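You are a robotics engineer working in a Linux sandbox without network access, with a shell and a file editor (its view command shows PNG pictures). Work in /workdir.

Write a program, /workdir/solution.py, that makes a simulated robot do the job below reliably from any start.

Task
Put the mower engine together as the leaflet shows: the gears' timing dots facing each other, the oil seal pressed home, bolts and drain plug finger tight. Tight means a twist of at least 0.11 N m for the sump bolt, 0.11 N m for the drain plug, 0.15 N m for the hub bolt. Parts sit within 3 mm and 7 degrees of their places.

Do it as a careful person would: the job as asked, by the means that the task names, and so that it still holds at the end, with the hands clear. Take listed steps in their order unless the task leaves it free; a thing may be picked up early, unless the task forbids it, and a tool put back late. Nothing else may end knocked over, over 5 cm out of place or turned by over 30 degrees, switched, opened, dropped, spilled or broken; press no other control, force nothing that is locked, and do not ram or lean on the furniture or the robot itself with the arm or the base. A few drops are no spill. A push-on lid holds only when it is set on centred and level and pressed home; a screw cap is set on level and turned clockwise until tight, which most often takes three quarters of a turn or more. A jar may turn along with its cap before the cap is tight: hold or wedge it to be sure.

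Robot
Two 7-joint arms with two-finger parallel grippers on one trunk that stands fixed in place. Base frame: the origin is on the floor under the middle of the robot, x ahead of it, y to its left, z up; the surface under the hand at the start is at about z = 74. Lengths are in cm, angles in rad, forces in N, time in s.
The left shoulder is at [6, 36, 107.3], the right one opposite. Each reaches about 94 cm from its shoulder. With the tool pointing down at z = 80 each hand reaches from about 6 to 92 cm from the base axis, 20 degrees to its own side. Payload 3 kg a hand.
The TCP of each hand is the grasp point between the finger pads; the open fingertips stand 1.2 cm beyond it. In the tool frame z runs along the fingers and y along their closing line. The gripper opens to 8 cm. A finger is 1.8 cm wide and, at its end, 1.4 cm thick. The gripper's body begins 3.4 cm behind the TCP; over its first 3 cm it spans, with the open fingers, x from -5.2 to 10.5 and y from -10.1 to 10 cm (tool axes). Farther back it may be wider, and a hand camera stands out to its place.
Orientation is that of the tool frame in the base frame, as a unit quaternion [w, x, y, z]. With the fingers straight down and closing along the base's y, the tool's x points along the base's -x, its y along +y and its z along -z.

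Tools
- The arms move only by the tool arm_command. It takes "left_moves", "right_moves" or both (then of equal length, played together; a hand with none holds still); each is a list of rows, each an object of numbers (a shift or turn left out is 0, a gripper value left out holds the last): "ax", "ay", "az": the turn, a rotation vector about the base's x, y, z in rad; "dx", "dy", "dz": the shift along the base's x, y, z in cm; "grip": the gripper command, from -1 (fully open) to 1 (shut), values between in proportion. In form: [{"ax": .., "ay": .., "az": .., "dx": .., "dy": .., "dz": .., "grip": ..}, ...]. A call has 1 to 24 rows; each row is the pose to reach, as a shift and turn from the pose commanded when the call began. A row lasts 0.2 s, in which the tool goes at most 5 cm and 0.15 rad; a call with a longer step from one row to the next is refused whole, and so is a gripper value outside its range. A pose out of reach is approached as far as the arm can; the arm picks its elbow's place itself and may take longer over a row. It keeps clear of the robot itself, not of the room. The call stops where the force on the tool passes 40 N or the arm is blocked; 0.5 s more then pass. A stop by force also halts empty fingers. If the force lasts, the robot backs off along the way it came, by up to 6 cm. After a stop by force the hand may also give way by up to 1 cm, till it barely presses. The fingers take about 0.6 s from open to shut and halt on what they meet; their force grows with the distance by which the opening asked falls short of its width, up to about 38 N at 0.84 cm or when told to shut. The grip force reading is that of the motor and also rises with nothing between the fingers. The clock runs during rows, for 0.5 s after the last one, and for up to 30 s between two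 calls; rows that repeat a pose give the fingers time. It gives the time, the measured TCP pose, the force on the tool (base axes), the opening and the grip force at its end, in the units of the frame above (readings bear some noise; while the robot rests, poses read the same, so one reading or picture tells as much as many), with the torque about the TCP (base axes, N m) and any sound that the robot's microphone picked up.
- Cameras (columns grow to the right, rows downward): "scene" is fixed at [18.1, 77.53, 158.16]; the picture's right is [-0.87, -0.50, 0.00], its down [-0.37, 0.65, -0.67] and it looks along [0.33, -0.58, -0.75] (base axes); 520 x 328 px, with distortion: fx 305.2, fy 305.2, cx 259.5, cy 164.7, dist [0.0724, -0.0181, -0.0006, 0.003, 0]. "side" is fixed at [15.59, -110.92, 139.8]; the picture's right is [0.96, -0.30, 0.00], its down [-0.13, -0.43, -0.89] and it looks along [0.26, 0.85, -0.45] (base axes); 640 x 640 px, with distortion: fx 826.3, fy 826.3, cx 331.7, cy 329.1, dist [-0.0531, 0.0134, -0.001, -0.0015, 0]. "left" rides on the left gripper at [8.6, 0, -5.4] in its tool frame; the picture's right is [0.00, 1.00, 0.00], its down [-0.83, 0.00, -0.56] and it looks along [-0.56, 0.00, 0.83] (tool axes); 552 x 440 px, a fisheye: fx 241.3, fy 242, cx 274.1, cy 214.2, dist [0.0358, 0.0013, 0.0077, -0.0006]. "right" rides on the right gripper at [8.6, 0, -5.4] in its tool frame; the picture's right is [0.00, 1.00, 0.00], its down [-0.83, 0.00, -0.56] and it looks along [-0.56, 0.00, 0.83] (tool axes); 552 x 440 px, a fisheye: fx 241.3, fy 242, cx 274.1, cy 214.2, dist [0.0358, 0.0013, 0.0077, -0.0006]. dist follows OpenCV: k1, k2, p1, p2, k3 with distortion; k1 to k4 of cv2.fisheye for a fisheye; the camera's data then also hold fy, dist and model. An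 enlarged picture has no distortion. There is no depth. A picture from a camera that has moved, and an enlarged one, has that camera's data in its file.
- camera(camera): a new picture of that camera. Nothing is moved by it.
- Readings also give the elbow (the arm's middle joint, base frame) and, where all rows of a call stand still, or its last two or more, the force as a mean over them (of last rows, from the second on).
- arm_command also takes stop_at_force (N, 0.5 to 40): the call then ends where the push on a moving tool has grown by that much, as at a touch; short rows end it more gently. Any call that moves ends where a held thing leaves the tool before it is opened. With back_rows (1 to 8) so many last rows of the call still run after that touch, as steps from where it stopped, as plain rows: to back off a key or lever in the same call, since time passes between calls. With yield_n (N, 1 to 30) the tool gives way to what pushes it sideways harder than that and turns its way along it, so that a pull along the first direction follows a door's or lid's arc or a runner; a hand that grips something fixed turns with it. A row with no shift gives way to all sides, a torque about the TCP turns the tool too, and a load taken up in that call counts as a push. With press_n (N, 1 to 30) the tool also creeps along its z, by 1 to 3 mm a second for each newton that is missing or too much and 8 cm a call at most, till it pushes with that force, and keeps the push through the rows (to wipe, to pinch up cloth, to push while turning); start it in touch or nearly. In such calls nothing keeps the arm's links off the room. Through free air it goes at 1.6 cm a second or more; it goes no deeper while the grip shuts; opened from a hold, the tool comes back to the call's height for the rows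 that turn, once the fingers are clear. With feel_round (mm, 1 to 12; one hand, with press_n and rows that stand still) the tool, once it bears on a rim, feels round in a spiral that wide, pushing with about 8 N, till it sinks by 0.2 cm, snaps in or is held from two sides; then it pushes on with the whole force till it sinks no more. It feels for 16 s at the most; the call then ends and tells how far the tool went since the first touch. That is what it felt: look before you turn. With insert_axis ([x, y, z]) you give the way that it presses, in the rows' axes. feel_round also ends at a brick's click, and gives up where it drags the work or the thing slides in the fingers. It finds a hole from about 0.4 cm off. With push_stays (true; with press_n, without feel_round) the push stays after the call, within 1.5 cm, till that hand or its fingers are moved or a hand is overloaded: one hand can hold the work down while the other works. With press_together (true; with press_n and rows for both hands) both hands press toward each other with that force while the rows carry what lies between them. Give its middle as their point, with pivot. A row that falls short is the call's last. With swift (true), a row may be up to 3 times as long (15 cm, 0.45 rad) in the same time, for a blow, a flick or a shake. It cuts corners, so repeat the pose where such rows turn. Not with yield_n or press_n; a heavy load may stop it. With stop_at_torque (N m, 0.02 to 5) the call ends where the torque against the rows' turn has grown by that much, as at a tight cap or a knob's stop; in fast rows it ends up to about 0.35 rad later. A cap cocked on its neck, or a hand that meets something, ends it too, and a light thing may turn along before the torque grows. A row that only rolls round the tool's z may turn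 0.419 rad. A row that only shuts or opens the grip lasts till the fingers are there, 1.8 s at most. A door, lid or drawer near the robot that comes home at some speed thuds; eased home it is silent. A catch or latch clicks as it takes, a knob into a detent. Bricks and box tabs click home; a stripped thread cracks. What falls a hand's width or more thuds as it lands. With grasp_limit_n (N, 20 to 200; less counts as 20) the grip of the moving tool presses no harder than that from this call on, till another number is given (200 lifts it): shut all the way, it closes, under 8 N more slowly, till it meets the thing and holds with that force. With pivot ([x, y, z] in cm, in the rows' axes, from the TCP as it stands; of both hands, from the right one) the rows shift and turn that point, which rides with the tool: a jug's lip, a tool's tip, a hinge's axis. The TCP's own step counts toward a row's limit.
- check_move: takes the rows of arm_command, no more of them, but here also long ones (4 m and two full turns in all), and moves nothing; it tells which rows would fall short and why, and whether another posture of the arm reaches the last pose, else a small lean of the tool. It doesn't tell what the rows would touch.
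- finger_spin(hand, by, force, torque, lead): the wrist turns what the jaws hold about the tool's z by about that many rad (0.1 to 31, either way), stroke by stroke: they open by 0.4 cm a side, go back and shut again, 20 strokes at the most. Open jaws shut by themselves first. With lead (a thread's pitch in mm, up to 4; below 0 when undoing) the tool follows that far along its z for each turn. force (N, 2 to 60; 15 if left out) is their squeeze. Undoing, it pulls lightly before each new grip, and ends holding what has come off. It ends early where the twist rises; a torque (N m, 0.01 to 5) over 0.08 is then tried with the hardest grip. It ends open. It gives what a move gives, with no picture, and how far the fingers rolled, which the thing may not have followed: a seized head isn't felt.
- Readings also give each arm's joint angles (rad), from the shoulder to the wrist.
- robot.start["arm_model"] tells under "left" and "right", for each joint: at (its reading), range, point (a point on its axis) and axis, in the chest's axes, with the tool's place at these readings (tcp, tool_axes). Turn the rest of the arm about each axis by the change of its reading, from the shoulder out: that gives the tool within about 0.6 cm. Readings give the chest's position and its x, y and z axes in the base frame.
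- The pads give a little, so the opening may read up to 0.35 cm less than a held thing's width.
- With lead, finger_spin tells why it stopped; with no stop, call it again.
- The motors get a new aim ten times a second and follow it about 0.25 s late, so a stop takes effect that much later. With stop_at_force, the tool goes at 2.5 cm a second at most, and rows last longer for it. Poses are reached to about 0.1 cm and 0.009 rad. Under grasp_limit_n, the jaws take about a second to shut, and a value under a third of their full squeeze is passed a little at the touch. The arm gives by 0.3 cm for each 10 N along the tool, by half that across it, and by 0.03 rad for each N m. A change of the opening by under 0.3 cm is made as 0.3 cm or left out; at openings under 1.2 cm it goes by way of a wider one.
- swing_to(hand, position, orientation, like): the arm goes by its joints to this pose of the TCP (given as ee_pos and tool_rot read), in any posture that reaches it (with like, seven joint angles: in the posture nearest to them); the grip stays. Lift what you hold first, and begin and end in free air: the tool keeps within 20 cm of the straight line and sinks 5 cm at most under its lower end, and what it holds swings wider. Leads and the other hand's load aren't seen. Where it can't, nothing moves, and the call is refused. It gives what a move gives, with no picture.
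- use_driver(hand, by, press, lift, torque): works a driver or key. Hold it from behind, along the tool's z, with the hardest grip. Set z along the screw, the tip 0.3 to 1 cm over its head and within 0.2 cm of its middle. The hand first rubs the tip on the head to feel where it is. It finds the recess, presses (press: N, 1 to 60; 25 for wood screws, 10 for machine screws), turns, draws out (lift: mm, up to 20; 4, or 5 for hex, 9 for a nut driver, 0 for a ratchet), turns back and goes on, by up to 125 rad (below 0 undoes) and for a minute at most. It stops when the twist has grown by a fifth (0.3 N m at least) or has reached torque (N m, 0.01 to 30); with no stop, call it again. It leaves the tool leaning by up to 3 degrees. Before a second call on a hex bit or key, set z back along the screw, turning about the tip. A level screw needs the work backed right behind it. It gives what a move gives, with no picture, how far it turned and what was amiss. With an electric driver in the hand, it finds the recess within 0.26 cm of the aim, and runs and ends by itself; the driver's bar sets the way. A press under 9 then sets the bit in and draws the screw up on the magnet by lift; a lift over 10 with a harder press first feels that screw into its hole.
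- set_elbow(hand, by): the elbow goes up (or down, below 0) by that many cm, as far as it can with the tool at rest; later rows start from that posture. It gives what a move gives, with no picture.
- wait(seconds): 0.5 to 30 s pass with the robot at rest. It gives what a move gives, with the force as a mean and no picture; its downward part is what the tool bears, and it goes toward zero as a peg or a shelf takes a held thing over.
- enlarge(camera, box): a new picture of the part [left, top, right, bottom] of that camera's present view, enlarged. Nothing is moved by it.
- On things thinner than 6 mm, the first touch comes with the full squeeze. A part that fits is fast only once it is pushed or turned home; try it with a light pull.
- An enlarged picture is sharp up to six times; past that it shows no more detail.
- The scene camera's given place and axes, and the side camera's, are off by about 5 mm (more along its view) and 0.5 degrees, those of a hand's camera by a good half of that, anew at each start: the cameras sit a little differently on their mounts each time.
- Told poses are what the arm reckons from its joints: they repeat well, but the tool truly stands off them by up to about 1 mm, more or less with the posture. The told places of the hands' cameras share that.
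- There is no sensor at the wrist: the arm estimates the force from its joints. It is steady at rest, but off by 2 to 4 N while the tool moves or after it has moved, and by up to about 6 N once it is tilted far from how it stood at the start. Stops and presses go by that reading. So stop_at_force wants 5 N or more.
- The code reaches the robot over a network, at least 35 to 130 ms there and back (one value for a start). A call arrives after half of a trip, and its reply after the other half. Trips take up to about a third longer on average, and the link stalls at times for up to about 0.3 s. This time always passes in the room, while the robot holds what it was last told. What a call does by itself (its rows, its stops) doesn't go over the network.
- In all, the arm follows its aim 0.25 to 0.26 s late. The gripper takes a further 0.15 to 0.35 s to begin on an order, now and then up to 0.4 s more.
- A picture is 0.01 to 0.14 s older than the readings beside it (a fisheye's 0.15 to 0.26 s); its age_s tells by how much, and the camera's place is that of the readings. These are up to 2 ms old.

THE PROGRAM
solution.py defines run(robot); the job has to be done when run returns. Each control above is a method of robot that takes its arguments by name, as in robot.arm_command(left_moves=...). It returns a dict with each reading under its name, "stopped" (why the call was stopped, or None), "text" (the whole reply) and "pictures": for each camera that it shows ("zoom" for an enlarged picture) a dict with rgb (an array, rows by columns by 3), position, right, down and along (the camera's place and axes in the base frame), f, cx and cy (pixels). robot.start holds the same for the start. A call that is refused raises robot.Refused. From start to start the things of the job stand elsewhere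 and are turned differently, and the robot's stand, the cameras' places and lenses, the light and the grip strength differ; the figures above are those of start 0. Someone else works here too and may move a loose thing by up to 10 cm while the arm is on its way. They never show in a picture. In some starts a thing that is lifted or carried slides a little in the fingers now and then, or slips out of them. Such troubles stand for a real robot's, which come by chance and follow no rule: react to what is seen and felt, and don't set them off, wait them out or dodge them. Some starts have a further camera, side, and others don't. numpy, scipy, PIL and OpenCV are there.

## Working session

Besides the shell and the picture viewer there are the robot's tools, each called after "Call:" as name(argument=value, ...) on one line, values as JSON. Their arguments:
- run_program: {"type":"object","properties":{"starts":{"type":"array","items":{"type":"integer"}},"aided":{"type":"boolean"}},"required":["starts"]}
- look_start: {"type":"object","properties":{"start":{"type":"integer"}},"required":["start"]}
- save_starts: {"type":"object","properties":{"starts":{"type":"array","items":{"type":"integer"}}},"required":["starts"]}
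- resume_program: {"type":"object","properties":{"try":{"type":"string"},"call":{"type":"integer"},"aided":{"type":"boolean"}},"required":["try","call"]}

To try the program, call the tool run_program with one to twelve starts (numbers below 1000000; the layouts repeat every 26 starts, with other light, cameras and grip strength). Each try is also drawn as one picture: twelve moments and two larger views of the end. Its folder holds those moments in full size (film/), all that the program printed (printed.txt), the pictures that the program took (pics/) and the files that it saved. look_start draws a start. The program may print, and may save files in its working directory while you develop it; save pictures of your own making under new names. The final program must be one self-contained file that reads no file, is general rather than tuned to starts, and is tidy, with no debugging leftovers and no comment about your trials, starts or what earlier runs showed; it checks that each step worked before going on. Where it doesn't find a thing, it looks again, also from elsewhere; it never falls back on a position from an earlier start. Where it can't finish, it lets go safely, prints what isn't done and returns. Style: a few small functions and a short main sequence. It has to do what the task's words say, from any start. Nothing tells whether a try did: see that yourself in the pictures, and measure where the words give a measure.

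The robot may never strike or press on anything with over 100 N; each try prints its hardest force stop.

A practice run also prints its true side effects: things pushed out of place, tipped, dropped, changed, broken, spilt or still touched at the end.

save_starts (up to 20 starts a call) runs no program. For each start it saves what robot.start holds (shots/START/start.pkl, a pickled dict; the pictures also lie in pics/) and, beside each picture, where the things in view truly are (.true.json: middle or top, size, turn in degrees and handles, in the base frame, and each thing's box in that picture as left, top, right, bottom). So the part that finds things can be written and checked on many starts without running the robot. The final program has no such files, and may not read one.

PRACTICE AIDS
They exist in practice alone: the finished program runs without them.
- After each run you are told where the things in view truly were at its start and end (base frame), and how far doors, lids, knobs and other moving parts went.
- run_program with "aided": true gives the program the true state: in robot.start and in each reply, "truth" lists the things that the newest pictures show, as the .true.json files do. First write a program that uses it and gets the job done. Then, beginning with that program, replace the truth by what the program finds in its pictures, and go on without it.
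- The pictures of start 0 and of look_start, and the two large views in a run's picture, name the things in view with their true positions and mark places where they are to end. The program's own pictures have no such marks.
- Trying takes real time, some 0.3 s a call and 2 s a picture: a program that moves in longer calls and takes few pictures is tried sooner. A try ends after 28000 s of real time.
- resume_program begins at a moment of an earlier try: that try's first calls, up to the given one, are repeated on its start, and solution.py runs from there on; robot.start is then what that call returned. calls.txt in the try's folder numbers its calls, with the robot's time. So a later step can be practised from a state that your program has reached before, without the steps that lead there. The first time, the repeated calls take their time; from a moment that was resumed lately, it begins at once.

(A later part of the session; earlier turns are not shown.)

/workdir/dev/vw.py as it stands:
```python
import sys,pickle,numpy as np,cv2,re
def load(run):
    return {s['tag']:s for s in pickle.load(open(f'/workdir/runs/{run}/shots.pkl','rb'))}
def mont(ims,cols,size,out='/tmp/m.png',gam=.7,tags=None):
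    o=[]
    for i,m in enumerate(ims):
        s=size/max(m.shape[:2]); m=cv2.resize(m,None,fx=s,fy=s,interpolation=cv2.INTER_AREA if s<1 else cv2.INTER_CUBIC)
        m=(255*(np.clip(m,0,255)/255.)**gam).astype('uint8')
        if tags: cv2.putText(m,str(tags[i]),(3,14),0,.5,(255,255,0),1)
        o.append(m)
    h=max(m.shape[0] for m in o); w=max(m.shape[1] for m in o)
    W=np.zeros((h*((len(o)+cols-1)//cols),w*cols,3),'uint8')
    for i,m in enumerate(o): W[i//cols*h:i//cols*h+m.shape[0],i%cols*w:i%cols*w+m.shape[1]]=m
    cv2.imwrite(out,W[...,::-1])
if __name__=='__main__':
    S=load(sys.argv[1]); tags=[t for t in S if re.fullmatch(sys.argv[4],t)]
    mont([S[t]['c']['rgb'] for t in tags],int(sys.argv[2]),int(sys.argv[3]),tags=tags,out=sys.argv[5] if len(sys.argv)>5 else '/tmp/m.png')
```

```bash
cd /workdir && cat src/a_geometry.py src/c_vision.py
```

```text
"""Assemble the mower engine in the order of its leaflet.

Every part is a small model made of upright prisms. The models are fitted to the edges in the hand
cameras' pictures, and the same prisms keep the hands clear of the bench. Lengths are in cm.
"""
import collections
import contextlib
import functools
import itertools
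import math

import cv2
import numpy as np
from scipy.spatial.transform import Rotation

inv = np.linalg.inv
norm = np.linalg.norm
rad = math.radians
X, Y, Z = np.eye(3)


# ------------------------------------------------------------------------------------- geometry

def turn(vector):
    return Rotation.from_rotvec(vector).as_matrix()


def pose(place=(0, 0, 0), axes=np.eye(3)):
    frame = np.eye(4)
    frame[:3, :3], frame[:3, 3] = axes, place
    return frame


def flat(x, y, z=0., yaw=0.):
    return pose((x, y, z), turn(yaw * Z))


def shifted(frame, shift):
    return pose(frame[:3, 3] + shift, frame[:3, :3])


def turned(frame, vector, centre):
    """The frame turned by a rotation vector about a point."""
    rotation = turn(vector)
    return pose(centre + rotation @ (frame[:3, 3] - centre), rotation @ frame[:3, :3])


def carry(frame, points):
    return np.asarray(points) @ frame[:3, :3].T + frame[:3, 3]


def rotation_between(start, end):
    return Rotation.from_matrix(end[:3, :3] @ start[:3, :3].T).as_rotvec()


def heading(vector):
    return math.atan2(vector[1], vector[0])


def wrap(angle, period=2 * math.pi):
    return (angle + period / 2) % period - period / 2


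def unit(vectors):
    return vectors / (norm(vectors, axis=-1, keepdims=True) + 1e-12)


def tilt_of(frame):
    return math.acos(np.clip(frame[2, 2], -1, 1))


def laid(frame):
    """The frame of a lying thing, rolled so that its y axis is level."""
    axis, side = frame[:3, 2], unit(np.cross(Z, frame[:3, 2]))
    return pose(frame[:3, 3], np.c_[np.cross(side, axis), side, axis])


def grid(*ranges):
    return np.array(list(itertools.product(*ranges)), float)


def hull(circles, steps):
    angles = (np.arange(steps) + .5) * 2 * math.pi / steps
    ring = np.c_[np.cos(angles), np.sin(angles)]
    points = (circles[:, None, :2] + circles[:, None, 2:] * ring).reshape(-1, 2)
    return cv2.convexHull(points.astype('f4'))[:, 0].astype(float)


class Prism:
    """An upright solid over the hull of circles (x, y, r); with a wall thickness it is hollow."""

    def __init__(self, circles, low, high, wall=None, seen='top bottom side'):
        self.circles = np.array(circles, float).reshape(-1, 3)
        self.low, self.high, self.wall, self.seen = low, high, wall, seen
        corners = hull(self.circles, 24)
        sides = np.roll(corners, -1, 0) - corners
        self.normals = unit(np.c_[sides[:, 1], -sides[:, 0]])
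        self.offsets = (self.circles[:, :2] @ self.normals.T + self.circles[:, 2:]).max(0)
        self.planes = np.r_[np.c_[self.normals, 0 * self.offsets, self.offsets], [(*Z, high), (*-Z, -low)]].T
        self.middle = (corners.min(0) + corners.max(0)) / 2
        self.radius = norm(corners - self.middle, axis=1).max()

    def beside(self, points):
        """Level distance from the outer outline."""
        if len(self.circles) == 1:
            return norm(points[..., :2] - self.circles[0, :2], axis=-1) - self.circles[0, 2]
        return (points[..., :2] @ self.normals.T - self.offsets).max(-1)

    def distance(self, points):
        side = self.beside(points)
        if self.wall:
            side = np.maximum(side, -side - self.wall)
        end = np.maximum(points[..., 2] - self.high, self.low - points[..., 2])
        return np.hypot(np.maximum(side, 0), np.maximum(end, 0)) + np.minimum(np.maximum(side, end), 0)

    def hides(self, points, eye, skin=.025):
        ray = eye - points
        room, rate = self.planes[3] - skin - points @ self.planes[:3], ray @ self.planes[:3] + 1e-12
        enter = np.where(rate < 0, room / rate, 0).max(1, initial=0)
        leave = np.where(rate > 0, room / rate, 1).min(1, initial=1)
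        hidden = enter < leave
        if self.wall:
            ends = points + np.stack([enter, leave])[..., None] * ray
            hidden &= self.beside(ends).max(0) > skin - self.wall
        return hidden

    def outlines(self, spacing):
        """Points along the outer and the inner outline, with normals that point into the air."""
        for inset, sign in ((0, 1), (self.wall, -1))[:2 if self.wall else 1]:
            corners = hull(self.circles - [0, 0, inset], 96)
            corners = np.r_[corners, corners[:1]]
            length = np.r_[0, np.cumsum(norm(np.diff(corners, axis=0), axis=1))]
            count = max(16, int(length[-1] / spacing))
            at = (np.arange(count) + .5) * length[-1] / count
            point, ahead, behind = (np.c_[np.interp(at + d, length, corners[:, 0]),
                                          np.interp(at + d, length, corners[:, 1]), 0 * at] for d in (0, .02, -.02))
            yield point, sign * np.cross(unit(ahead - behind), Z)


class Gear(Prism):
    """A toothed disc; flank lists (radius, half width) from a tooth's root to its tip."""

    def __init__(self, count, first, flank, low, high):
        super().__init__([(0, 0, flank[-1][0] - .1)], low, high, seen='top')
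        self.count, self.first, self.flank = count, first, np.array(flank)

    def outlines(self, spacing):
        side = np.c_[self.flank, 0 * self.flank[:, 0]]
        side = np.r_[side * [1, -1, 1], side[::-1]]
        point, normal = (side[1:] + side[:-1]) / 2, np.cross(unit(side[1:] - side[:-1]), Z)
        turns = turn((self.first + np.arange(self.count) * 2 * math.pi / self.count)[:, None] * Z)
        yield (point @ turns.mT).reshape(-1, 3), (normal @ turns.mT).reshape(-1, 3)


def disc(radius, low, high, bore=0, at=(0, 0), **options):
    return Prism([(*at, radius)], low, high, radius - bore if bore else None, **options)


def box(x0, x1, y0, y1, low, high, **options):
    return Prism([(x, y, 0) for x in (x0, x1) for y in (y0, y1)], low, high, **options)


def hexagon(width, low, high, at=(0, 0), **options):
    corners = [(at[0] + width / 3 ** .5 * math.sin(a), at[1] + width / 3 ** .5 * math.cos(a), 0)
               for a in np.arange(6) * math.pi / 3]
    return Prism(corners, low, high, **options)


class Model:
    """A union of prisms, with the edges that a camera can see on it."""

    def __init__(self, prisms, spacing=.15):
        self.prisms, self.spacing = prisms, spacing
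        self.height = max(prism.high for prism in prisms)
        self.radius = max(norm(prism.middle) + prism.radius for prism in prisms)
        self.balls = np.array([(*prism.middle, (prism.low + prism.high) / 2,
                                math.hypot(prism.radius, (prism.high - prism.low) / 2)) for prism in prisms])

    def distance(self, points):
        return np.min([prism.distance(points) for prism in self.prisms], 0)

    def bare(self, points, owner):
        return np.all([(prism is owner) | (prism.distance(points) > 0) for prism in self.prisms], 0)

    def hides(self, points, eye):
        hidden = np.zeros(len(points), bool)
        if len(points):
            start = points.mean(0)
            ray, off = eye - start, self.balls[:, :3] - start
            gaps = norm(off - np.outer(np.clip(off @ ray / (ray @ ray), 0, 1), ray), axis=1) - self.balls[:, 3]
            for k in np.flatnonzero(gaps < norm(points - start, axis=1).max()):
                hidden |= self.prisms[k].hides(points, eye)
        return hidden

    def creases(self):
        found = [np.zeros((0, 9))]
        for prism in self.prisms:
            for point, normal in prism.outlines(self.spacing):
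                for name, z, inward in (('top', prism.high, -Z), ('bottom', prism.low, Z)):
                    if name in prism.seen:
                        edge = point + z * Z
                        bare = self.bare(edge + .03 * (normal + inward), prism)
                        found.append(np.c_[edge, np.cross(Z, normal), edge - .1 * normal][bare])
        return np.concatenate(found)

    def edges(self, eye):
        """Rows of (point, tangent, a spot on the material beside it) that are visible from eye."""
        found = [self.creases]
        for prism in self.prisms:
            x, y, radius = prism.circles[0]
            away = math.hypot(eye[0] - x, eye[1] - y)
            if 'side' in prism.seen and len(prism.circles) == 1 and away > 1.5 * radius:
                heights = np.arange(prism.low + self.spacing / 2, prism.high, self.spacing)
                for sign in (-1, 1):
                    angle = heading((eye[0] - x, eye[1] - y)) + sign * math.acos(radius / away)
                    normal = np.array([math.cos(angle), math.sin(angle), 0])
                    edge = np.array([x, y, 0]) + radius * normal + heights[:, None] * Z
                    bare = self.bare(edge + .03 * normal, prism)
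                    found.append(np.c_[edge, np.tile(Z, (len(edge), 1)), edge - .15 * normal][bare])
        found = np.concatenate(found)
        return found[~self.hides(found[:, :3], eye)]

    def on_side(self):
        """The pose in which a round thing lies on a floor, with its axis towards x."""
        profile = np.array([(z, prism.radius) for prism in self.prisms for z in (prism.low, prism.high)])
        spine = np.arange(.02, self.height, .04)
        weight = np.max([prism.radius ** 2 * (prism.low < spine) * (spine < prism.high) for prism in self.prisms], 0)
        tilts = np.radians(np.arange(40, 140, .5))
        drops = (np.outer(np.sin(tilts), profile[:, 1]) - np.outer(np.cos(tilts), profile[:, 0])).max(1)
        k = np.argmin(drops + np.cos(tilts) * np.average(spine, weights=weight) + 9 * (abs(tilts - math.pi / 2) > .6))
        return pose(drops[k] * Z, turn(tilts[k] * Y))

    def skin(self, spacing):
        """Points spread over the outer surface."""
        found = []
        for prism in self.prisms:
            rim = next(prism.outlines(spacing))[0]
            rim = np.r_[rim, np.c_[prism.circles[:, :2], 0 * prism.circles[:, 2]]]
            heights = np.linspace(prism.low, prism.high, 2 + int((prism.high - prism.low) / spacing))
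            found += [rim + z * Z for z in heights]
            axis = np.arange(-prism.radius, prism.radius, spacing)
            lid = np.array([(*(prism.middle + (x, y)), 0) for x in axis for y in axis])
            found += [lid[prism.beside(lid) < 0] + z * Z for z in (prism.low, prism.high)]
        return np.concatenate(found)


# --------------------------------------------------------------------------------------- vision

TOP_HUE = np.array([-.115, .098])


class View:
    """One picture with its camera; mount is the correction of the camera's told place."""

    def __init__(self, picture, mount, screens=()):
        self.lens, self.rgb, self.screens = picture, picture.get('rgb'), list(screens)
        u, _, v = np.linalg.svd(np.c_[picture['right'], picture['down'], picture['along']])
        self.told = pose(picture['position'], u @ v)
        self.set_mount(mount)

    def set_mount(self, mount):
        self.mount = np.array(mount, float)
        self.frame = self.told @ pose(mount[:3], turn(mount[3:]))
        self.eye = self.frame[:3, 3]

    def pixels(self, points):
        x, y, z = np.moveaxis((points - self.eye) @ self.frame[:3, :3], -1, 0)
        if self.lens.get('model') == 'fisheye':
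            off = np.hypot(x, y) + 1e-9
            angle = np.arctan2(off, z)
            gain = angle * np.polyval([*self.lens['dist'][::-1], 1], angle ** 2) / off
        else:
            gain = 1 / np.maximum(z, .1)
        return np.stack([self.lens['f'] * gain * x + self.lens['cx'],
                         self.lens.get('fy', self.lens['f']) * gain * y + self.lens['cy']], -1)

    def scale(self, point):
        """Pixels per cm at a point."""
        return self.lens['f'] / max(2., (point - self.eye) @ self.frame[:3, 2])

    def covers(self, pixels, border=3):
        middle = (np.array(self.rgb.shape[1::-1]) - 1) / 2
        return np.logical_and(*(abs(pixels[..., k] - middle[k]) < middle[k] - border for k in (0, 1)))

    def sees(self, points, screens=()):
        clear = self.covers(self.pixels(points))
        for model, frame in (*self.screens, *screens):
            back = inv(frame)
            clear[clear] = ~model.hides(carry(back, points[clear]), carry(back, self.eye))
        return clear

    def tones(self):
        return cv2.GaussianBlur(np.sqrt(self.rgb.astype('f4') + 4), (0, 0), 1.1)

    def hues(self):
        """Log ratios of red to green and of green to blue, balanced on the green bench top."""
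        hues = -np.diff(np.log(self.tones), axis=-1)
        green = (hues[..., 0] < -.05) & (hues[..., 1] > 0)
        return hues - (np.median(hues[green], 0) - TOP_HUE) if green.mean() > .1 else hues

    @property
    def green(self):
        return (self.hues[..., 0] < -.06) & (self.hues[..., 1] > -.02)

    def likeness(self, hue):
        """How well each pixel has a hue, from 0 to 1."""
        hue = np.array(hue)
        nearest = np.clip(self.hues @ hue / (hue @ hue), .6, 1.4)[..., None] * hue
        return np.exp(-(norm(self.hues - nearest, axis=-1) / (.065 + .15 * norm(hue))) ** 2)

    def outlined(self, screens, margin=.2):
        """Which pixels show the screens, or lie within a margin of them."""
        covered = np.zeros(self.rgb.shape[:2], 'u1')
        for model, frame in screens:
            for prism in model.prisms:
                rims = [carry(frame, np.r_[rim + prism.low * Z, rim + prism.high * Z] + margin * np.r_[out, out])
                        for rim, out in prism.outlines(1.)]
                rims = [rim[(rim - self.eye) @ self.frame[:3, 2] > 1] for rim in rims[:1 + (prism.high < 1)]]
                if min(map(len, rims)) > 2:
                    shapes = [cv2.convexHull(self.pixels(rim).round().astype('i4')) for rim in rims]
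                    cv2.fillPoly(covered, shapes, 1)
        return covered > 0

    def reddened(self):
        """The same view with only its redness as tones."""
        view = View(self.lens, self.mount, self.screens)
        view.tones = np.maximum(self.tones[..., :1] - self.tones[..., 1:2], -.3).repeat(3, -1)
        return view

    def sample(self, pixels):
        grid = pixels.astype('f4').reshape(len(pixels), -1, 2)
        return cv2.remap(self.tones, grid, None, cv2.INTER_LINEAR, borderMode=cv2.BORDER_REPLICATE).reshape(
            *pixels.shape[:-1], 3)

    def slopes(self):
        return [cv2.Sobel(self.tones, -1, *order, scale=1 / 8) for order in ((1, 0), (0, 1))]

    def grain(self):
        """The slope of the tones that noise alone gives."""
        return max(.02, float(np.percentile(norm(self.slopes[0][::3, ::3], axis=-1), 45)))

    def edge_maps(self):
        """How clearly each pixel lies on an edge, for eight directions of the edge's normal."""
        dx, dy = self.slopes
        xx, xy, yy = ((a * b).sum(-1) for a, b in ((dx, dx), (dx, dy), (dy, dy)))
        across = [np.sqrt(np.maximum(0, xx * math.cos(a) ** 2 + xy * math.sin(2 * a) + yy * math.sin(a) ** 2))
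                  for a in np.arange(8) * math.pi / 8]
        excess = np.stack([across[k] - 1.5 * across[k - 4] for k in range(8)], -1) - 1.5 * self.grain
        return (255 * np.tanh(np.maximum(excess, 0) / (.05 + 2 * self.grain))).astype('u1')

    def model_edges(self, model, frame, screens):
        """The visible edge points of a model, their pixel normals and spots on its material."""
        edges = model.edges(carry(inv(frame), self.eye))
        edges = edges[self.sees(carry(frame, edges[:, :3]), screens)]
        points = carry(frame, edges[:, :3])
        along = self.pixels(carry(frame, edges[:, :3] + .01 * edges[:, 3:6])) - self.pixels(points)
        return points, unit(along[:, ::-1] * [1, -1]), carry(frame, edges[:, 6:])

    def match(self, pixels, normals, reach):
        """For each pixel, how far along its normal the likeliest edge lies, and whether there is one."""
        steps = np.arange(-math.ceil(reach) - 2, math.ceil(reach) + 3.)
        profile = self.sample(pixels[:, None] + normals[:, None] * steps[:, None])
        slope, steps = norm(profile[:, 2:] - profile[:, :-2], axis=-1) / 2, steps[2:-2]
        before, here, after = slope[:, :-2], slope[:, 1:-1], slope[:, 2:]
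        peak = (here >= before) & (here > after) & (here > .02 + 2.5 * self.grain)
        best = np.argmax(peak * np.sqrt(here) * np.exp(-1.2 * (steps / reach) ** 2), 1)
        rows = np.arange(len(pixels)), best
        fraction = (before - after)[rows] / np.minimum(2 * (before - 2 * here + after)[rows], -1e-6)
        return steps[best] + np.clip(fraction, -.5, .5), peak[rows]


def search(model, views, frames, shifts, step, screens=()):
    """Edge scores of the model, for each of the frames under each of the shifts."""
    scores, counts = np.zeros((2, len(frames), len(shifts)))
    for view in views:
        width = 1 + 2 * int(.6 * step * view.scale(frames[0][:3, 3]))
        maps = cv2.dilate(view.edge_maps, cv2.getStructuringElement(cv2.MORPH_ELLIPSE, (width, width)))
        for k, frame in enumerate(frames):
            points, normals, _ = view.model_edges(model, frame, screens)
            some = slice(None, None, 1 + len(points) // 160)
            pixels = view.pixels(points[some] + shifts[:, None])
            inside = view.covers(pixels)
            u, v = np.moveaxis((pixels + .5).astype(int) * inside[..., None], -1, 0)
            way = np.round(np.arctan2(normals[some, 1], normals[some, 0]) * 8 / math.pi).astype(int) % 8
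            scores[k] += (maps[v, u, way] * inside).sum(1) / 255
            counts[k] += inside.sum(1)
    return scores / np.maximum(counts, 1 + .6 * counts.max())


def likeliest(model, views, frames, shifts, step, screens=(), pull=.05):
    """The best of the searched poses; pull is what a cm of shift costs."""
    scores = search(model, views, frames, shifts, step, screens) - pull * norm(shifts, axis=1)
    k, j = np.unravel_index(scores.argmax(), scores.shape)
    return shifted(frames[k], shifts[j])


def refine(model, views, frame, slack, reach=.3, screens=(), axes=np.eye(3), centre=(0, 0, 0)):
    """Fit a model's pose to the pictures' edges; returns the pose and the share of edges that fit.

    slack is the spread of shift and turn (about centre) along the given axes. Six more numbers
    set the cameras' mount free as well.
    """
    slack = np.r_[slack, np.zeros(12 - len(slack))]
    free, mount, middle = np.flatnonzero(slack), views[0].mount, carry(frame, centre)

    def state(x):
        for view in views if slack[6:].any() else ():
            view.set_mount(mount + x[6:])
        return shifted(turned(frame, axes @ x[3:6], middle), axes @ x[:3])

    x, share = np.zeros(12), 0.
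    for spread in np.geomspace(reach, .05, 3 + int(reach / .1)).tolist() + [.05]:
        now, pairs, total = state(x), [], 0
        for view in views:
            points, normals, _ = view.model_edges(model, now, screens)
            total += len(points)
            if len(points):
                width, pixels = max(2., spread * view.scale(middle)), view.pixels(points)
                offset, found = view.match(pixels, normals, width)
                goals = (pixels * normals).sum(1) + offset
                pairs.append((view, carry(inv(now), points[found]), normals[found], goals[found], .3 * width))

        def misses(x):
            now = state(x)
            return np.concatenate([((view.pixels(carry(now, points)) * normals).sum(1) - goals) / sigma
                                   for view, points, normals, goals, sigma in pairs])

        if sum(len(pair[1]) for pair in pairs) < 12:
            return frame, 0.
        miss, prior = misses(x), x[free] / slack[free]
        rates = np.array([(misses(x + 1e-3 * slack * (np.arange(12) == k)) - miss) / 1e-3 for k in free]).T
        step = np.zeros(len(free))
        for _ in range(6):
            weighted = rates.T * .3 / (1 + (miss + rates @ step) ** 2) ** 1.5
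            step = -np.linalg.solve(weighted @ rates + np.eye(len(free)), weighted @ miss + prior)
        x[free] += step * slack[free]
        share = np.exp(-(miss + rates @ step) ** 2 / 8).sum() / total
    return state(x), share
```

```bash
cd /workdir && for r in 036_start2 040_start12; do n=$(grep "left the tool" runs/$r/log.txt | awk '{print $1}' | head -1); echo $r $n; dev/lg $r $((n-6)) $((n)) '^( [0-9]|>>)' 170; done; grep -h -B3 "left the tool" runs/01[134]_start0/printed.txt | cut -c1-200 | head -20; sed -n '/^def crowding/,/^def hand_crowding/p' src/e_planning.py
```

```text
036_start2 104
>> pick 98 t0 pulley@[20.5,45.7,0.9] left cost 1.3 w4.8
 99 t221 arm_c l 2x[0.0,0.0,0.0] g5.7 -> [20.63,45.69,5.39] side -105 tilt 0.1 F[-0.6,0.3,0.3] o5.69 g0.0
 100 t224 arm_c l 9x[-0.0,-0.01,-3.46] {'saf': 10.0} -> [20.58,45.65,1.9] side -105 tilt 0.1 F[-0.2,0.6,1.0] o5.69 g0.1
 101 t226 arm_c l 2x[0.0,0.0,0.0] g0.0 {'grasp_limit_n': 200} -> [20.57,45.65,1.91] side -105 tilt 0.1 F[-0.1,0.7,1.0] o4.7 g41.9
>> insert 101 t226 pulley@[20.5,45.7,0.9] left cost 1.3 w4.8 
 102 t228 arm_c l 8x[0.0,0.0,5.81] -> [20.58,45.66,7.72] side -105 tilt 0.1 F[0.9,-0.1,-0.5] o4.7 g41.8
 103 t230 swing l -> [20.85,36.56,7.78] side -130 tilt 0.2 F[-0.7,0.1,-1.1] o4.7 g41.9 dq 0.01
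 104 t232 swing l -> [19.32,27.6,7.77] side -155 tilt 0.1 F[-0.6,-0.8,1.3] o0.5 g0.0 dq 0.01 stopped (left hand): the held thing left the tool
040_start12 484
 478 t789 arm_c l 3x[-0.08,-0.04,-1.47] -> [-2.53,-16.74,11.09] side 49 tilt 1.8 F[-0.6,-0.2,0.1] o8.0 g0.1
 479 t792 arm_c l 9x[0.0,0.0,-6.03] {'saf': 10.0} -> [-2.53,-16.67,5.06] side 49 tilt 1.9 F[-0.8,0.0,0.8] o8.0 g0.0
>> pick 480 t792 sump bolt@[-2.1,-14.1,0.7] left cost 10.1 wNone
 481 t794 arm_c l 2x[0.0,0.0,0.0] g2.0 -> [-2.53,-16.68,5.07] side 49 tilt 1.9 F[-0.9,0.0,0.8] o2.04 g0.1
 482 t796 arm_c l 10x[0.01,0.01,-3.51] {'saf': 10.0} -> [-2.51,-16.71,1.6] side 49 tilt 1.9 F[0.4,0.0,0.2] o2.04 g0.0
 483 t798 arm_c l 2x[0.0,0.0,0.0] g0.0 {'grasp_limit_n': 200} -> [-2.73,-16.88,1.6] side 49 tilt 2.3 F[-4.8,-0.6,1.1] o0.79 g43.8
>> set_down 483 t798 
 484 t799 arm_c l 17x[0.0,0.0,14.95] -> [-2.52,-16.71,3.52] side 49 tilt 2.0 F[-1.0,-0.2,-0.9] o0.0 g30.4 stopped in row 3 (left hand): the held thing left the tool
>> withdraw 484 t799
   238 t370 arm_c r 10x[0.06, 0.0, -3.61, -0.0, -0.0, -0.0] {'stop_at_force': 10.0} -> [22.2, -22.09, 2.74] side 180 tilt 14.9 F[2.0, 1.3, 0.4] M[-0.14, 0.35, -0.08] o1.87 g0.0
   239 t371 arm_c r 2x[0.0, 0.0, 0.0, 0.0, 0.0, 0.0] g0.0 {'grasp_limit_n': 200} -> [22.2, -22.09, 2.74] side 180 tilt 14.9 F[2.2, 1.2, 0.4] M[-0.14, 0.35, -0.07] o0.89 g37.7
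   240 t374 arm_c r 12x[0.0, 0.0, 31.26, 0.0, 0.0, 0.0]  -> [22.15, -22.1, 34.01] side 180 tilt 14.9 F[1.6, 1.4, -0.1] M[-0.09, 0.18, -0.11] o0.89 g37.6
   241 t376 swing r   -> [11.02, -0.92, 33.82] side -111 tilt 15.1 F[0.4, 2.6, -0.3] M[-0.29, 0.24, 0.06] o0.0 g29.4 dq 0.69 q [0.482, 0.328, 0.07, 1.672, 0.171, 0.939, -0.745] heard: thud stopped (ri
--
   aim [-1.944 -6.226  9.442] f [-2.2  4.7 26.3]
   223 t350 arm_c l 9x[0.02, -0.04, 2.0, -0.0, -0.0, 0.0]  -> [-2.01, -6.14, 9.65] side 105 tilt 0.6 F[7.9, -5.9, -11.5] M[-0.07, -0.18, 0.0] o0.82 g37.9
  TRUTH [('dowel pin', [22.21, -22.05, 1.12], 16.0, 0), ('dowel pin', [-1.99, -6.25, 7.92], 79.0, 1)]
   225 t351 arm_c l 3x[0.1, -0.16, 1.56, 0.01, 0.01, 0.01]  -> [-2.1, -6.16, 11.57] side 106 tilt 0.7 F[-1.3, 1.6, -1.1] M[-0.17, -0.15, -0.07] o0.0 g28.8 stopped in row 3 (left hand): the held thing 
--
   263 t405 arm_c r 2x[0.0, 0.0, 0.0, 0.0, 0.0, 0.0] g1.8  -> [14.73, -26.51, 5.87] side -83 tilt 40.0 F[1.6, 0.8, 0.9] M[-0.16, 0.38, -0.24] o1.75 g0.1
   264 t407 arm_c r 9x[-0.0, 0.02, -3.49, -0.0, 0.0, 0.0] {'stop_at_force': 10.0} -> [14.75, -26.48, 2.38] side -83 tilt 40.0 F[1.6, 1.8, -0.1] M[-0.42, 0.24, -0.33] o1.75 g0.0
   265 t409 arm_c r 2x[0.0, 0.0, 0.0, 0.0, 0.0, 0.0] g0.0 {'grasp_limit_n': 20} -> [14.75, -26.48, 2.39] side -83 tilt 40.0 F[1.4, 1.8, 0.1] M[-0.41, 0.21, -0.32] o0.7 g30.7
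   266 t411 arm_c r 7x[0.0, 0.0, 4.76, 0.0, 0.0, 0.0]  -> [14.68, -26.46, 7.15] side -83 tilt 40.0 F[1.0, 2.8, -0.1] M[-0.41, 0.23, -0.35] o0.0 g0.0 stopped in row 7 (right hand): the held thing left 
def crowding(blocks, points, room):
    """A cost for each set of points: it grows as they near the blocks, and is inf where one lacks its room."""
    count, size = points.shape[:2]
    points, cost = points.reshape(-1, 3), np.zeros(count)
    for block, near, side in sides(blocks, points, 2 + room.max()):
        above, gaps = points[near, 2] - block.high, np.full(count, 9.)
        np.minimum.at(gaps, near // size, np.hypot(np.maximum(side, 0), np.maximum(above, 0)) - room[near % size])
        cost += np.where(gaps < 0, np.inf, np.exp(-abs(gaps) / .4))
    return cost


def hand_crowding(blocks, tools, opening):
```

```bash
cd /workdir && dev/lg 043_start5 75 92 '' 170 | head -32; echo ...; dev/lg 043_start5 265 274 '' 170 | head -22; grep -n "stopped" runs/043_start5/log.txt | grep -v -i "torque\|as much as was asked" | cut -c1-260 | head; dev/lg 043_start5 1177 1200 '^(>>|Trouble| [0-9]+ t[0-9]+ swing)' 120
```

```text
>> install 75 t166 crank gear
>> make_way 75 t166 
>> approach 75 t166 crank gear@[-14.3,6.2,1.0] right cost 8.2 wNone
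 76 t171 arm_c l 6x[0.0,0.0,6.97] -> [3.92,-19.84,34.11] side 180 tilt 14.9 F[-0.5,-1.5,1.4] o8.02 g0.1
 77 t174 swing l -> [-18.0,44.29,38.1] side 180 tilt 0.1 F[-0.2,-1.2,2.6] o8.02 g0.0 dq 0.03
 78 t178 swing r -> [-14.99,5.98,33.94] side 21 tilt 34.5 F[1.5,0.0,-1.9] o8.02 g0.1 dq 0.06
 79 t179 arm_c r 2x[0.0,0.0,0.0] g8.0 -> [-14.97,5.97,33.95] side 20 tilt 34.5 F[1.4,0.0,-2.0] o8.02 g0.0
 80 t182 arm_c r 8x[0.0,0.0,-21.07] -> [-15.0,5.95,12.87] side 21 tilt 34.6 F[1.3,0.7,-2.1] o8.02 g0.1
 fit_0081_029_crankgear share 0.86 at [-14.452 6.29 -0.022] yaw -40.4 moved [-0.017 -0.023 0.029] turned [0. 0. 0.253]
 82 t183 arm_c r 3x[-0.13,0.1,-1.91] -> [-15.09,6.08,11.02] side 21 tilt 34.6 F[1.3,-1.5,-1.5] o8.02 g0.0
 83 t186 arm_c r 8x[0.0,0.0,-5.54] {'saf': 10.0} -> [-15.16,6.07,5.43] side 21 tilt 34.6 F[-0.8,-0.2,-1.2] o8.02 g0.2
 fit_0084_030_crankgear share 0.88 at [-14.444 6.289 0.044] yaw -40.4 moved [ 0.008 -0.001 0.067] turned [ 0. 0. -0.018]
>> pick 84 t186 crank gear@[-14.4,6.3,1.1] right cost 8.2 wNone
 85 t188 arm_c r 2x[0.0,0.0,0.0] g4.5 -> [-15.16,6.07,5.43] side 21 tilt 34.6 F[-1.0,-0.2,-1.3] o4.48 g0.1
 86 t190 arm_c r 9x[0.0,0.0,-3.45] {'saf': 10.0} -> [-15.14,6.1,2.0] side 21 tilt 34.6 F[-1.5,-0.4,-1.2] o4.48 g0.1
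 87 t192 arm_c r 2x[0.0,0.0,0.0] g0.0 {'grasp_limit_n': 200} -> [-15.11,6.08,1.99] side 21 tilt 34.6 F[0.3,-0.8,-1.6] o0.0 g32.2
 88 t194 arm_c r 2x[0.0,0.0,0.0] g4.5 -> [-15.1,6.07,1.98] side 21 tilt 34.6 F[0.2,-0.9,-1.6] o4.52 g0.0
Trouble: the fingers missed the crank gear.
>> withdraw 88 t194
 89 t197 arm_c r 12x[0.0,0.0,32.0] -> [-15.13,6.01,33.99] side 21 tilt 34.4 F[1.0,-1.0,-1.6] o4.52 g0.1
>> take_stock 89 t197
 90 t199 swing r -> [-14.71,-34.86,34.02] side -90 tilt 14.7 F[-1.0,0.7,-0.1] o4.52 g0.1 dq 0.01
 91 t200 arm_c r 3x[0.0,0.0,0.0] g8.0 -> [-14.68,-34.81,34.0] side -90 tilt 15.4 F[-1.2,1.3,-1.1] o8.02 g0.0
...
>> install 265 t483 spool
>> make_way 265 t483 
>> approach 265 t483 spool@[13.1,2.9,0.7] left cost 8.7 wNone
 266 t489 arm_c r 6x[0.0,0.0,7.0] -> [5.95,-9.48,34.0] side -150 tilt 14.8 F[-0.2,-0.7,-1.4] o8.02 g0.1
 267 t492 swing r -> [-17.99,-79.73,37.95] side 180 tilt 0.4 F[-1.0,0.9,-0.5] o8.02 g0.1 dq 0.03
 268 t495 swing l -> [13.85,2.95,34.17] side 174 tilt 20.6 F[-0.1,-1.1,0.2] o2.47 g0.1 dq 0.02
 269 t498 arm_c l 2x[0.0,0.0,0.0] g8.0 -> [13.94,2.89,34.11] side 174 tilt 20.6 F[-2.1,-1.2,0.1] o8.02 g0.0
 271 t500 arm_c l 8x[0.05,-0.01,-21.48] -> [13.98,2.87,12.58] side 174 tilt 20.7 F[-0.3,-0.4,1.5] o8.02 g0.0
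 273 t502 arm_c l 3x[-0.0,0.01,-1.45] -> [13.94,2.86,11.12] side 174 tilt 20.7 F[0.8,-0.7,1.0] o8.02 g0.2
 274 t504 arm_c l 9x[0.0,0.0,-6.05] {'saf': 10.0} -> [13.96,2.84,8.53] side 174 tilt 20.6 F[1.1,-1.7,1.3] o8.02 g0.1 stopped in row 5 (left hand): TOUCH
492:   423 t766 arm_c l 12x[0.0, 0.0, 0.0, 0.0, 0.0, 0.0] {'press_n': 25, 'yield_n': 2, 'insert_axis': [0, 0, -1]} -> [-0.9, 11.05, 9.23] side 105 tilt 1.1 F[-1.3, -2.3, 1.7] M[0.35, -0.01, 0.02] o0.87 g41.5 stopped in row 12 (left hand): the force on the tool
>> install 1177 t2198 seal
>> make_way 1177 t2198 
>> approach 1177 t2198 seal@[21.0,-5.7,0.4] left cost 6.9 wNone
 1179 t2208 swing r -> [-18.04,-79.75,37.99] side 180 tilt 0.0 F[1.4,1.1,0.0] o2.96 g0.2 dq 0.03
 1180 t2212 swing l -> [20.78,-5.54,34.07] side -168 tilt 1.8 F[-0.3,-2.3,1.9] o2.51 g0.1 dq 0.03
>> pick 1187 t2222 seal@[21.0,-5.6,0.5] left cost 6.9 wNone
>> set_down 1190 t2228 
 1192 t2231 swing l -> [19.67,-11.56,7.14] side -168 tilt 1.8 F[-1.2,-0.3,0.0] o1.6 g18.9 dq 0.00
 1193 t2232 swing l -> [17.8,-17.87,7.2] side -168 tilt 1.8 F[1.3,-1.4,2.4] o1.6 g19.3 dq 0.01
>> approach 1199 t2242 seal@[18.0,-17.9,0.6] right cost 3.3 w0.55
```

```bash
cd /workdir && cat dev/lib.py dev/ed.py dev/r dev/z1.py; ls dev | tr '\n' ' '
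```

```text
"""dev: load all src modules into one namespace + drawing helpers"""
import sys,glob,pickle,re,time
sys.path.insert(0,'/workdir/dev')
for f in sorted(glob.glob('/workdir/src/[a-y]_*.py')):
    exec(compile(open(f).read(),f,'exec'),globals())
from vw import load,mont
np.set_printoptions(precision=3,suppress=True,linewidth=170)
def qpose(s): q=s['q']; return pose(s['p'],Rotation.from_quat([q[1],q[2],q[3],q[0]]).as_matrix())
def overlay(view,items,screens=(),crop=None,size=None):
    im=view.rgb.copy()
    allp=[]
    k=1 if crop is None else 2
    im=cv2.resize(im,None,fx=k,fy=k,interpolation=cv2.INTER_CUBIC)
    for model,T in items:
        P,n,_=view.model_edges(model,T,screens)
        if not len(P): continue
        px=view.pixels(P); off,ok=view.match(px,n,max(2,.05*view.scale(T[:3,3]))); allp.append(px)
        for u,o,f in zip(px,off,ok):
            u=(u+.5)*k-.5
            cv2.circle(im,(int(u[0]*16),int(u[1]*16)),12,(0,255,0) if f and abs(o)<max(1,.025*view.scale(T[:3,3])) else (255,0,255),-1,cv2.LINE_AA,4)
    if crop is not None and allp:
        p=np.concatenate(allp)*k; c=(p.min(0)+p.max(0))/2; h=(p.max(0)-p.min(0)).max()/2*crop+10
        im=cv2.getRectSubPix(im,(int(2*h),int(2*h)),tuple(map(float,c)))
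    return im
def show(T): return f'{T[:3,3]} yaw {np.degrees(heading(T[:3,0])):.2f} axis {T[:3,2]}'
import json
def truths(n):
    T={}
    for f in glob.glob(f'/workdir/shots/{n}/pics/*.true.json'):
        d=json.load(open(f))
        for t in (d if isinstance(d,list) else d['things']): T[(t['name'],tuple(t['centre']))]=t
    return list(T.values())
def true_bench(n):
    g=[t for t in truths(n) if 'gasket' in t['name']][0]['centre']; return flat(g[0]-8.1,g[1]+26.6,74)
def start(n): return pickle.load(open(f'/workdir/shots/{n}/start.pkl','rb'))
import os
def run_views(run, mounts=None):
    """call number -> View of each look of a run"""
    d=rundir(run); logs=[]
    with open(d+'/views.pkl','rb') as f:
        while True:
            try: logs.append(pickle.load(f))
            except EOFError: break
    pics=[(p,json.load(open(p[:-4]+'.json'))) for p in sorted(glob.glob(d+'/pics/*.png'),key=lambda p:int(p.split('/')[-1].split('_')[0])) if re.search('zoom|left|right',p.split('/')[-1])]
    out={}
    for l in logs[::-1]:
        while pics:
            p,j=pics.pop()
            if np.allclose(j['position'],l['lens']['position'],atol=.02) and abs(j['f']-l['lens']['f'])<.5: break
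        else: raise KeyError(l['call'])
        v=View({**l['lens'],'rgb':np.ascontiguousarray(cv2.imread(p)[...,::-1])},l['mount'],[(Model(HAND_BODY+fingers(l['opening'])),l['tool'])])
        v.tool,v.hand,v.call=l['tool'],l['hand'],l['call']; out[l['call']]=v
    return dict(sorted(out.items()))
def state(run,n): return pickle.load(open(rundir(run)+f'/state_{n:04d}.pkl','rb'))
def survey_run(n): return sorted(glob.glob(f'/workdir/runs/03[4-9]_start{n}'))[-1].split('/')[-1]
def rundir(run): return sorted(glob.glob(f'/workdir/runs/{run}*'),key=len)[0]
class _FakeRobot:
    Refused=RuntimeError
    def __init__(s,start): s.start=start
def offline(run,n):
    """Scene of a checkpoint, with hands that cannot move"""
    st=state(run,n); start=pickle.load(open(rundir(run)+'/start.pkl','rb')); r=_FakeRobot(start); readings=dict(start)
    hands=[Hand(r,k,readings) for k in ('left','right')]
    for h,m in zip(hands,st['mounts']): h.mount=m
    scene=Scene(hands); scene.place_engine(st['bench']); scene.bare=st.get('bare')
    for kind,frame,seated,prisms in st['things'][2:]:
        t=Thing(kind,frame,LEAFLET if kind=='leaflet' else prisms and Model([Prism(*p,seen='') for p in prisms])); t.seated=seated; scene.things.append(t)
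    return scene
def rel(scene,T): return inv(scene.bench)@T
def sub(p,a,b):
    p='/workdir/src/'+p if '/' not in p else p
    s=open(p).read(); assert s.count(a)==1,(p,a,s.count(a)); open(p,'w').write(s.replace(a,b))
def between(p,a,b,new):
    p='/workdir/src/'+p if '/' not in p else p
    s=open(p).read(); i=s.index(a); j=s.index(b,i) if b else len(s); open(p,'w').write(s[:i]+new+s[j:])
#!/bin/sh
PYTHONPATH=$PYTHONPATH:/workdir/dev exec python3 "$@"
def run(robot):
    robot, scene = restore(robot, '/workdir/runs/040_start0/state_0908.pkl'); _S['aided'] = True
    try:
        scene.task = 'seal'
        install(scene, 'seal')
        seal = [t for t in scene.things if t.kind == 'seal'][0]
        press_seal(scene, seal)
        for kind in ('pulley', 'hub', 'hub bolt'): assemble(scene, kind)
    except Exception: print('TROUBLE', _tb())
    print('SUM', _S['n'])
NOTES.md ba.py base.py build.py chain.py diag.py ed.py fits.py full.py guess0.py k1.py lg lib.py log.sh mont.py near.py ov p1.py p2.py p3.py prelude.py q1.py q2.py q3.py q4.py q5.py q6.py r shape.py svy.py t1.py t2.py t3.py t4.py t5.py t6.py t_loc.py t_reg.py tq v1.py v10.py v2.py v3.py v4.py v5.py v6.py v7.py v8.py v9.py vw.py x1.py x2.py x3.py x4.py x5.py x6.py x7.py x8.py y1.py y2.py z1.py z2.py 
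```

```bash
cd /workdir && dev/lg 043_start5 274 278 '' 200 | head; dev/lg 043_start5 419 426 '^( [0-9]|>>)' 260;  dev/lg 043_start5 1199 1230 '^(>>|Trouble)' 120; ls -l --time-style=full-iso runs/043_start5/fit_1[12]* | awk '{print $7,$9}' | cut -c1-8,19- | sed 's/runs.043_start5.//' | awk 'NR%3==0' | sed -n '6,22p' | tr '\n' ' '
```

```text
 274 t504 arm_c l 9x[0.0,0.0,-6.05] {'saf': 10.0} -> [13.96,2.84,8.53] side 174 tilt 20.6 F[1.1,-1.7,1.3] o8.02 g0.1 stopped in row 5 (left hand): TOUCH
 275 t505 arm_c l 6x[0.03,0.05,-3.43,0.01,-0.0,-0.0] {'saf': 10.0} -> [13.96,2.83,8.51] side 173 tilt 20.7 F[0.2,-1.5,1.3] o8.02 g0.0 stopped in row 2 (left hand): TOUCH
Trouble: the hand met something on its way down.
>> withdraw 275 t505
 276 t508 arm_c l 11x[0.0,0.0,25.57] -> [13.97,2.86,34.12] side 174 tilt 20.7 F[0.4,-0.9,1.5] o8.02 g0.0
>> take_stock 276 t508
 277 t510 swing l -> [-7.47,-40.31,34.06] side 150 tilt 15.1 F[-0.4,-1.8,1.1] o8.02 g0.0 dq 0.02
 420 t760 arm_c l 3x[0.04,-0.09,-0.43,0.0,-0.0,0.01] -> [-0.92,11.0,11.17] side 105 tilt 0.3 F[0.4,-2.1,1.7] o0.87 g41.1
 421 t762 arm_c l 9x[0.0,0.0,-1.6] {'saf': 10} -> [-0.83,11.04,9.95] side 105 tilt 0.3 F[1.7,-0.7,1.1] o0.87 g40.5 stopped in row 8 (left hand): TOUCH
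 422 t764 arm_c l 4x[-0.06,-0.0,-0.41] {'saf': 10} -> [-0.83,11.04,9.95] side 105 tilt 0.3 F[-1.8,0.1,10.2] o0.87 g41.1
 423 t766 arm_c l 12x[0.0,0.0,0.0] {'press_n': 25,'yield_n': 2,'insert_axis': [0,0,-1]} -> [-0.9,11.05,9.23] side 105 tilt 1.1 F[-1.3,-2.3,1.7] o0.87 g41.5 stopped in row 12 (left hand): the force on the tool passed its limit at 40 N 
 424 t768 arm_c l 5x[0.0,0.0,0.0] {'press_n': 2,'yield_n': 2,'insert_axis': [0,0,-1]} -> [-0.9,11.05,9.23] side 105 tilt 1.1 F[-1.2,-2.3,1.3] o0.87 g40.9
 425 t770 arm_c l 2x[0.0,0.0,0.0] g1.8 -> [-0.85,11.03,9.25] side 105 tilt 0.9 F[-2.5,-2.1,3.5] o1.79 g0.6
 426 t772 arm_c l 8x[0.05,-0.02,2.52] -> [-0.79,10.96,11.67] side 105 tilt 1.1 F[1.6,-1.0,-0.3] o1.79 g0.1
>> gauge 426 t772 dowel@[-0.9,11.0,8.0] 1.50
>> approach 1199 t2242 seal@[18.0,-17.9,0.6] right cost 3.3 w0.55
>> pick 1209 t2262 seal@[17.9,-17.8,0.6] right cost 3.3 w0.55
>> insert 1212 t2268 right cost 3.3 w0.55
>> gauge 1225 t2284 seal@[0.0,0.0,13.4] 6.42
>> press_seal 1228 t2284 seal@[0.0,0.0,13.4]
>> push 1228 t2284 seal@[0.0,0.0,13.4] 2.65
01:03:49 fit_1227_243_seal.jpg 01:06:10 fit_1254_246_pulley.jpg 01:06:27 fit_1266_249_cover.jpg 01:06:45 fit_1279_252_hub.jpg 01:07:04 fit_1293_255_hub.jpg 
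```

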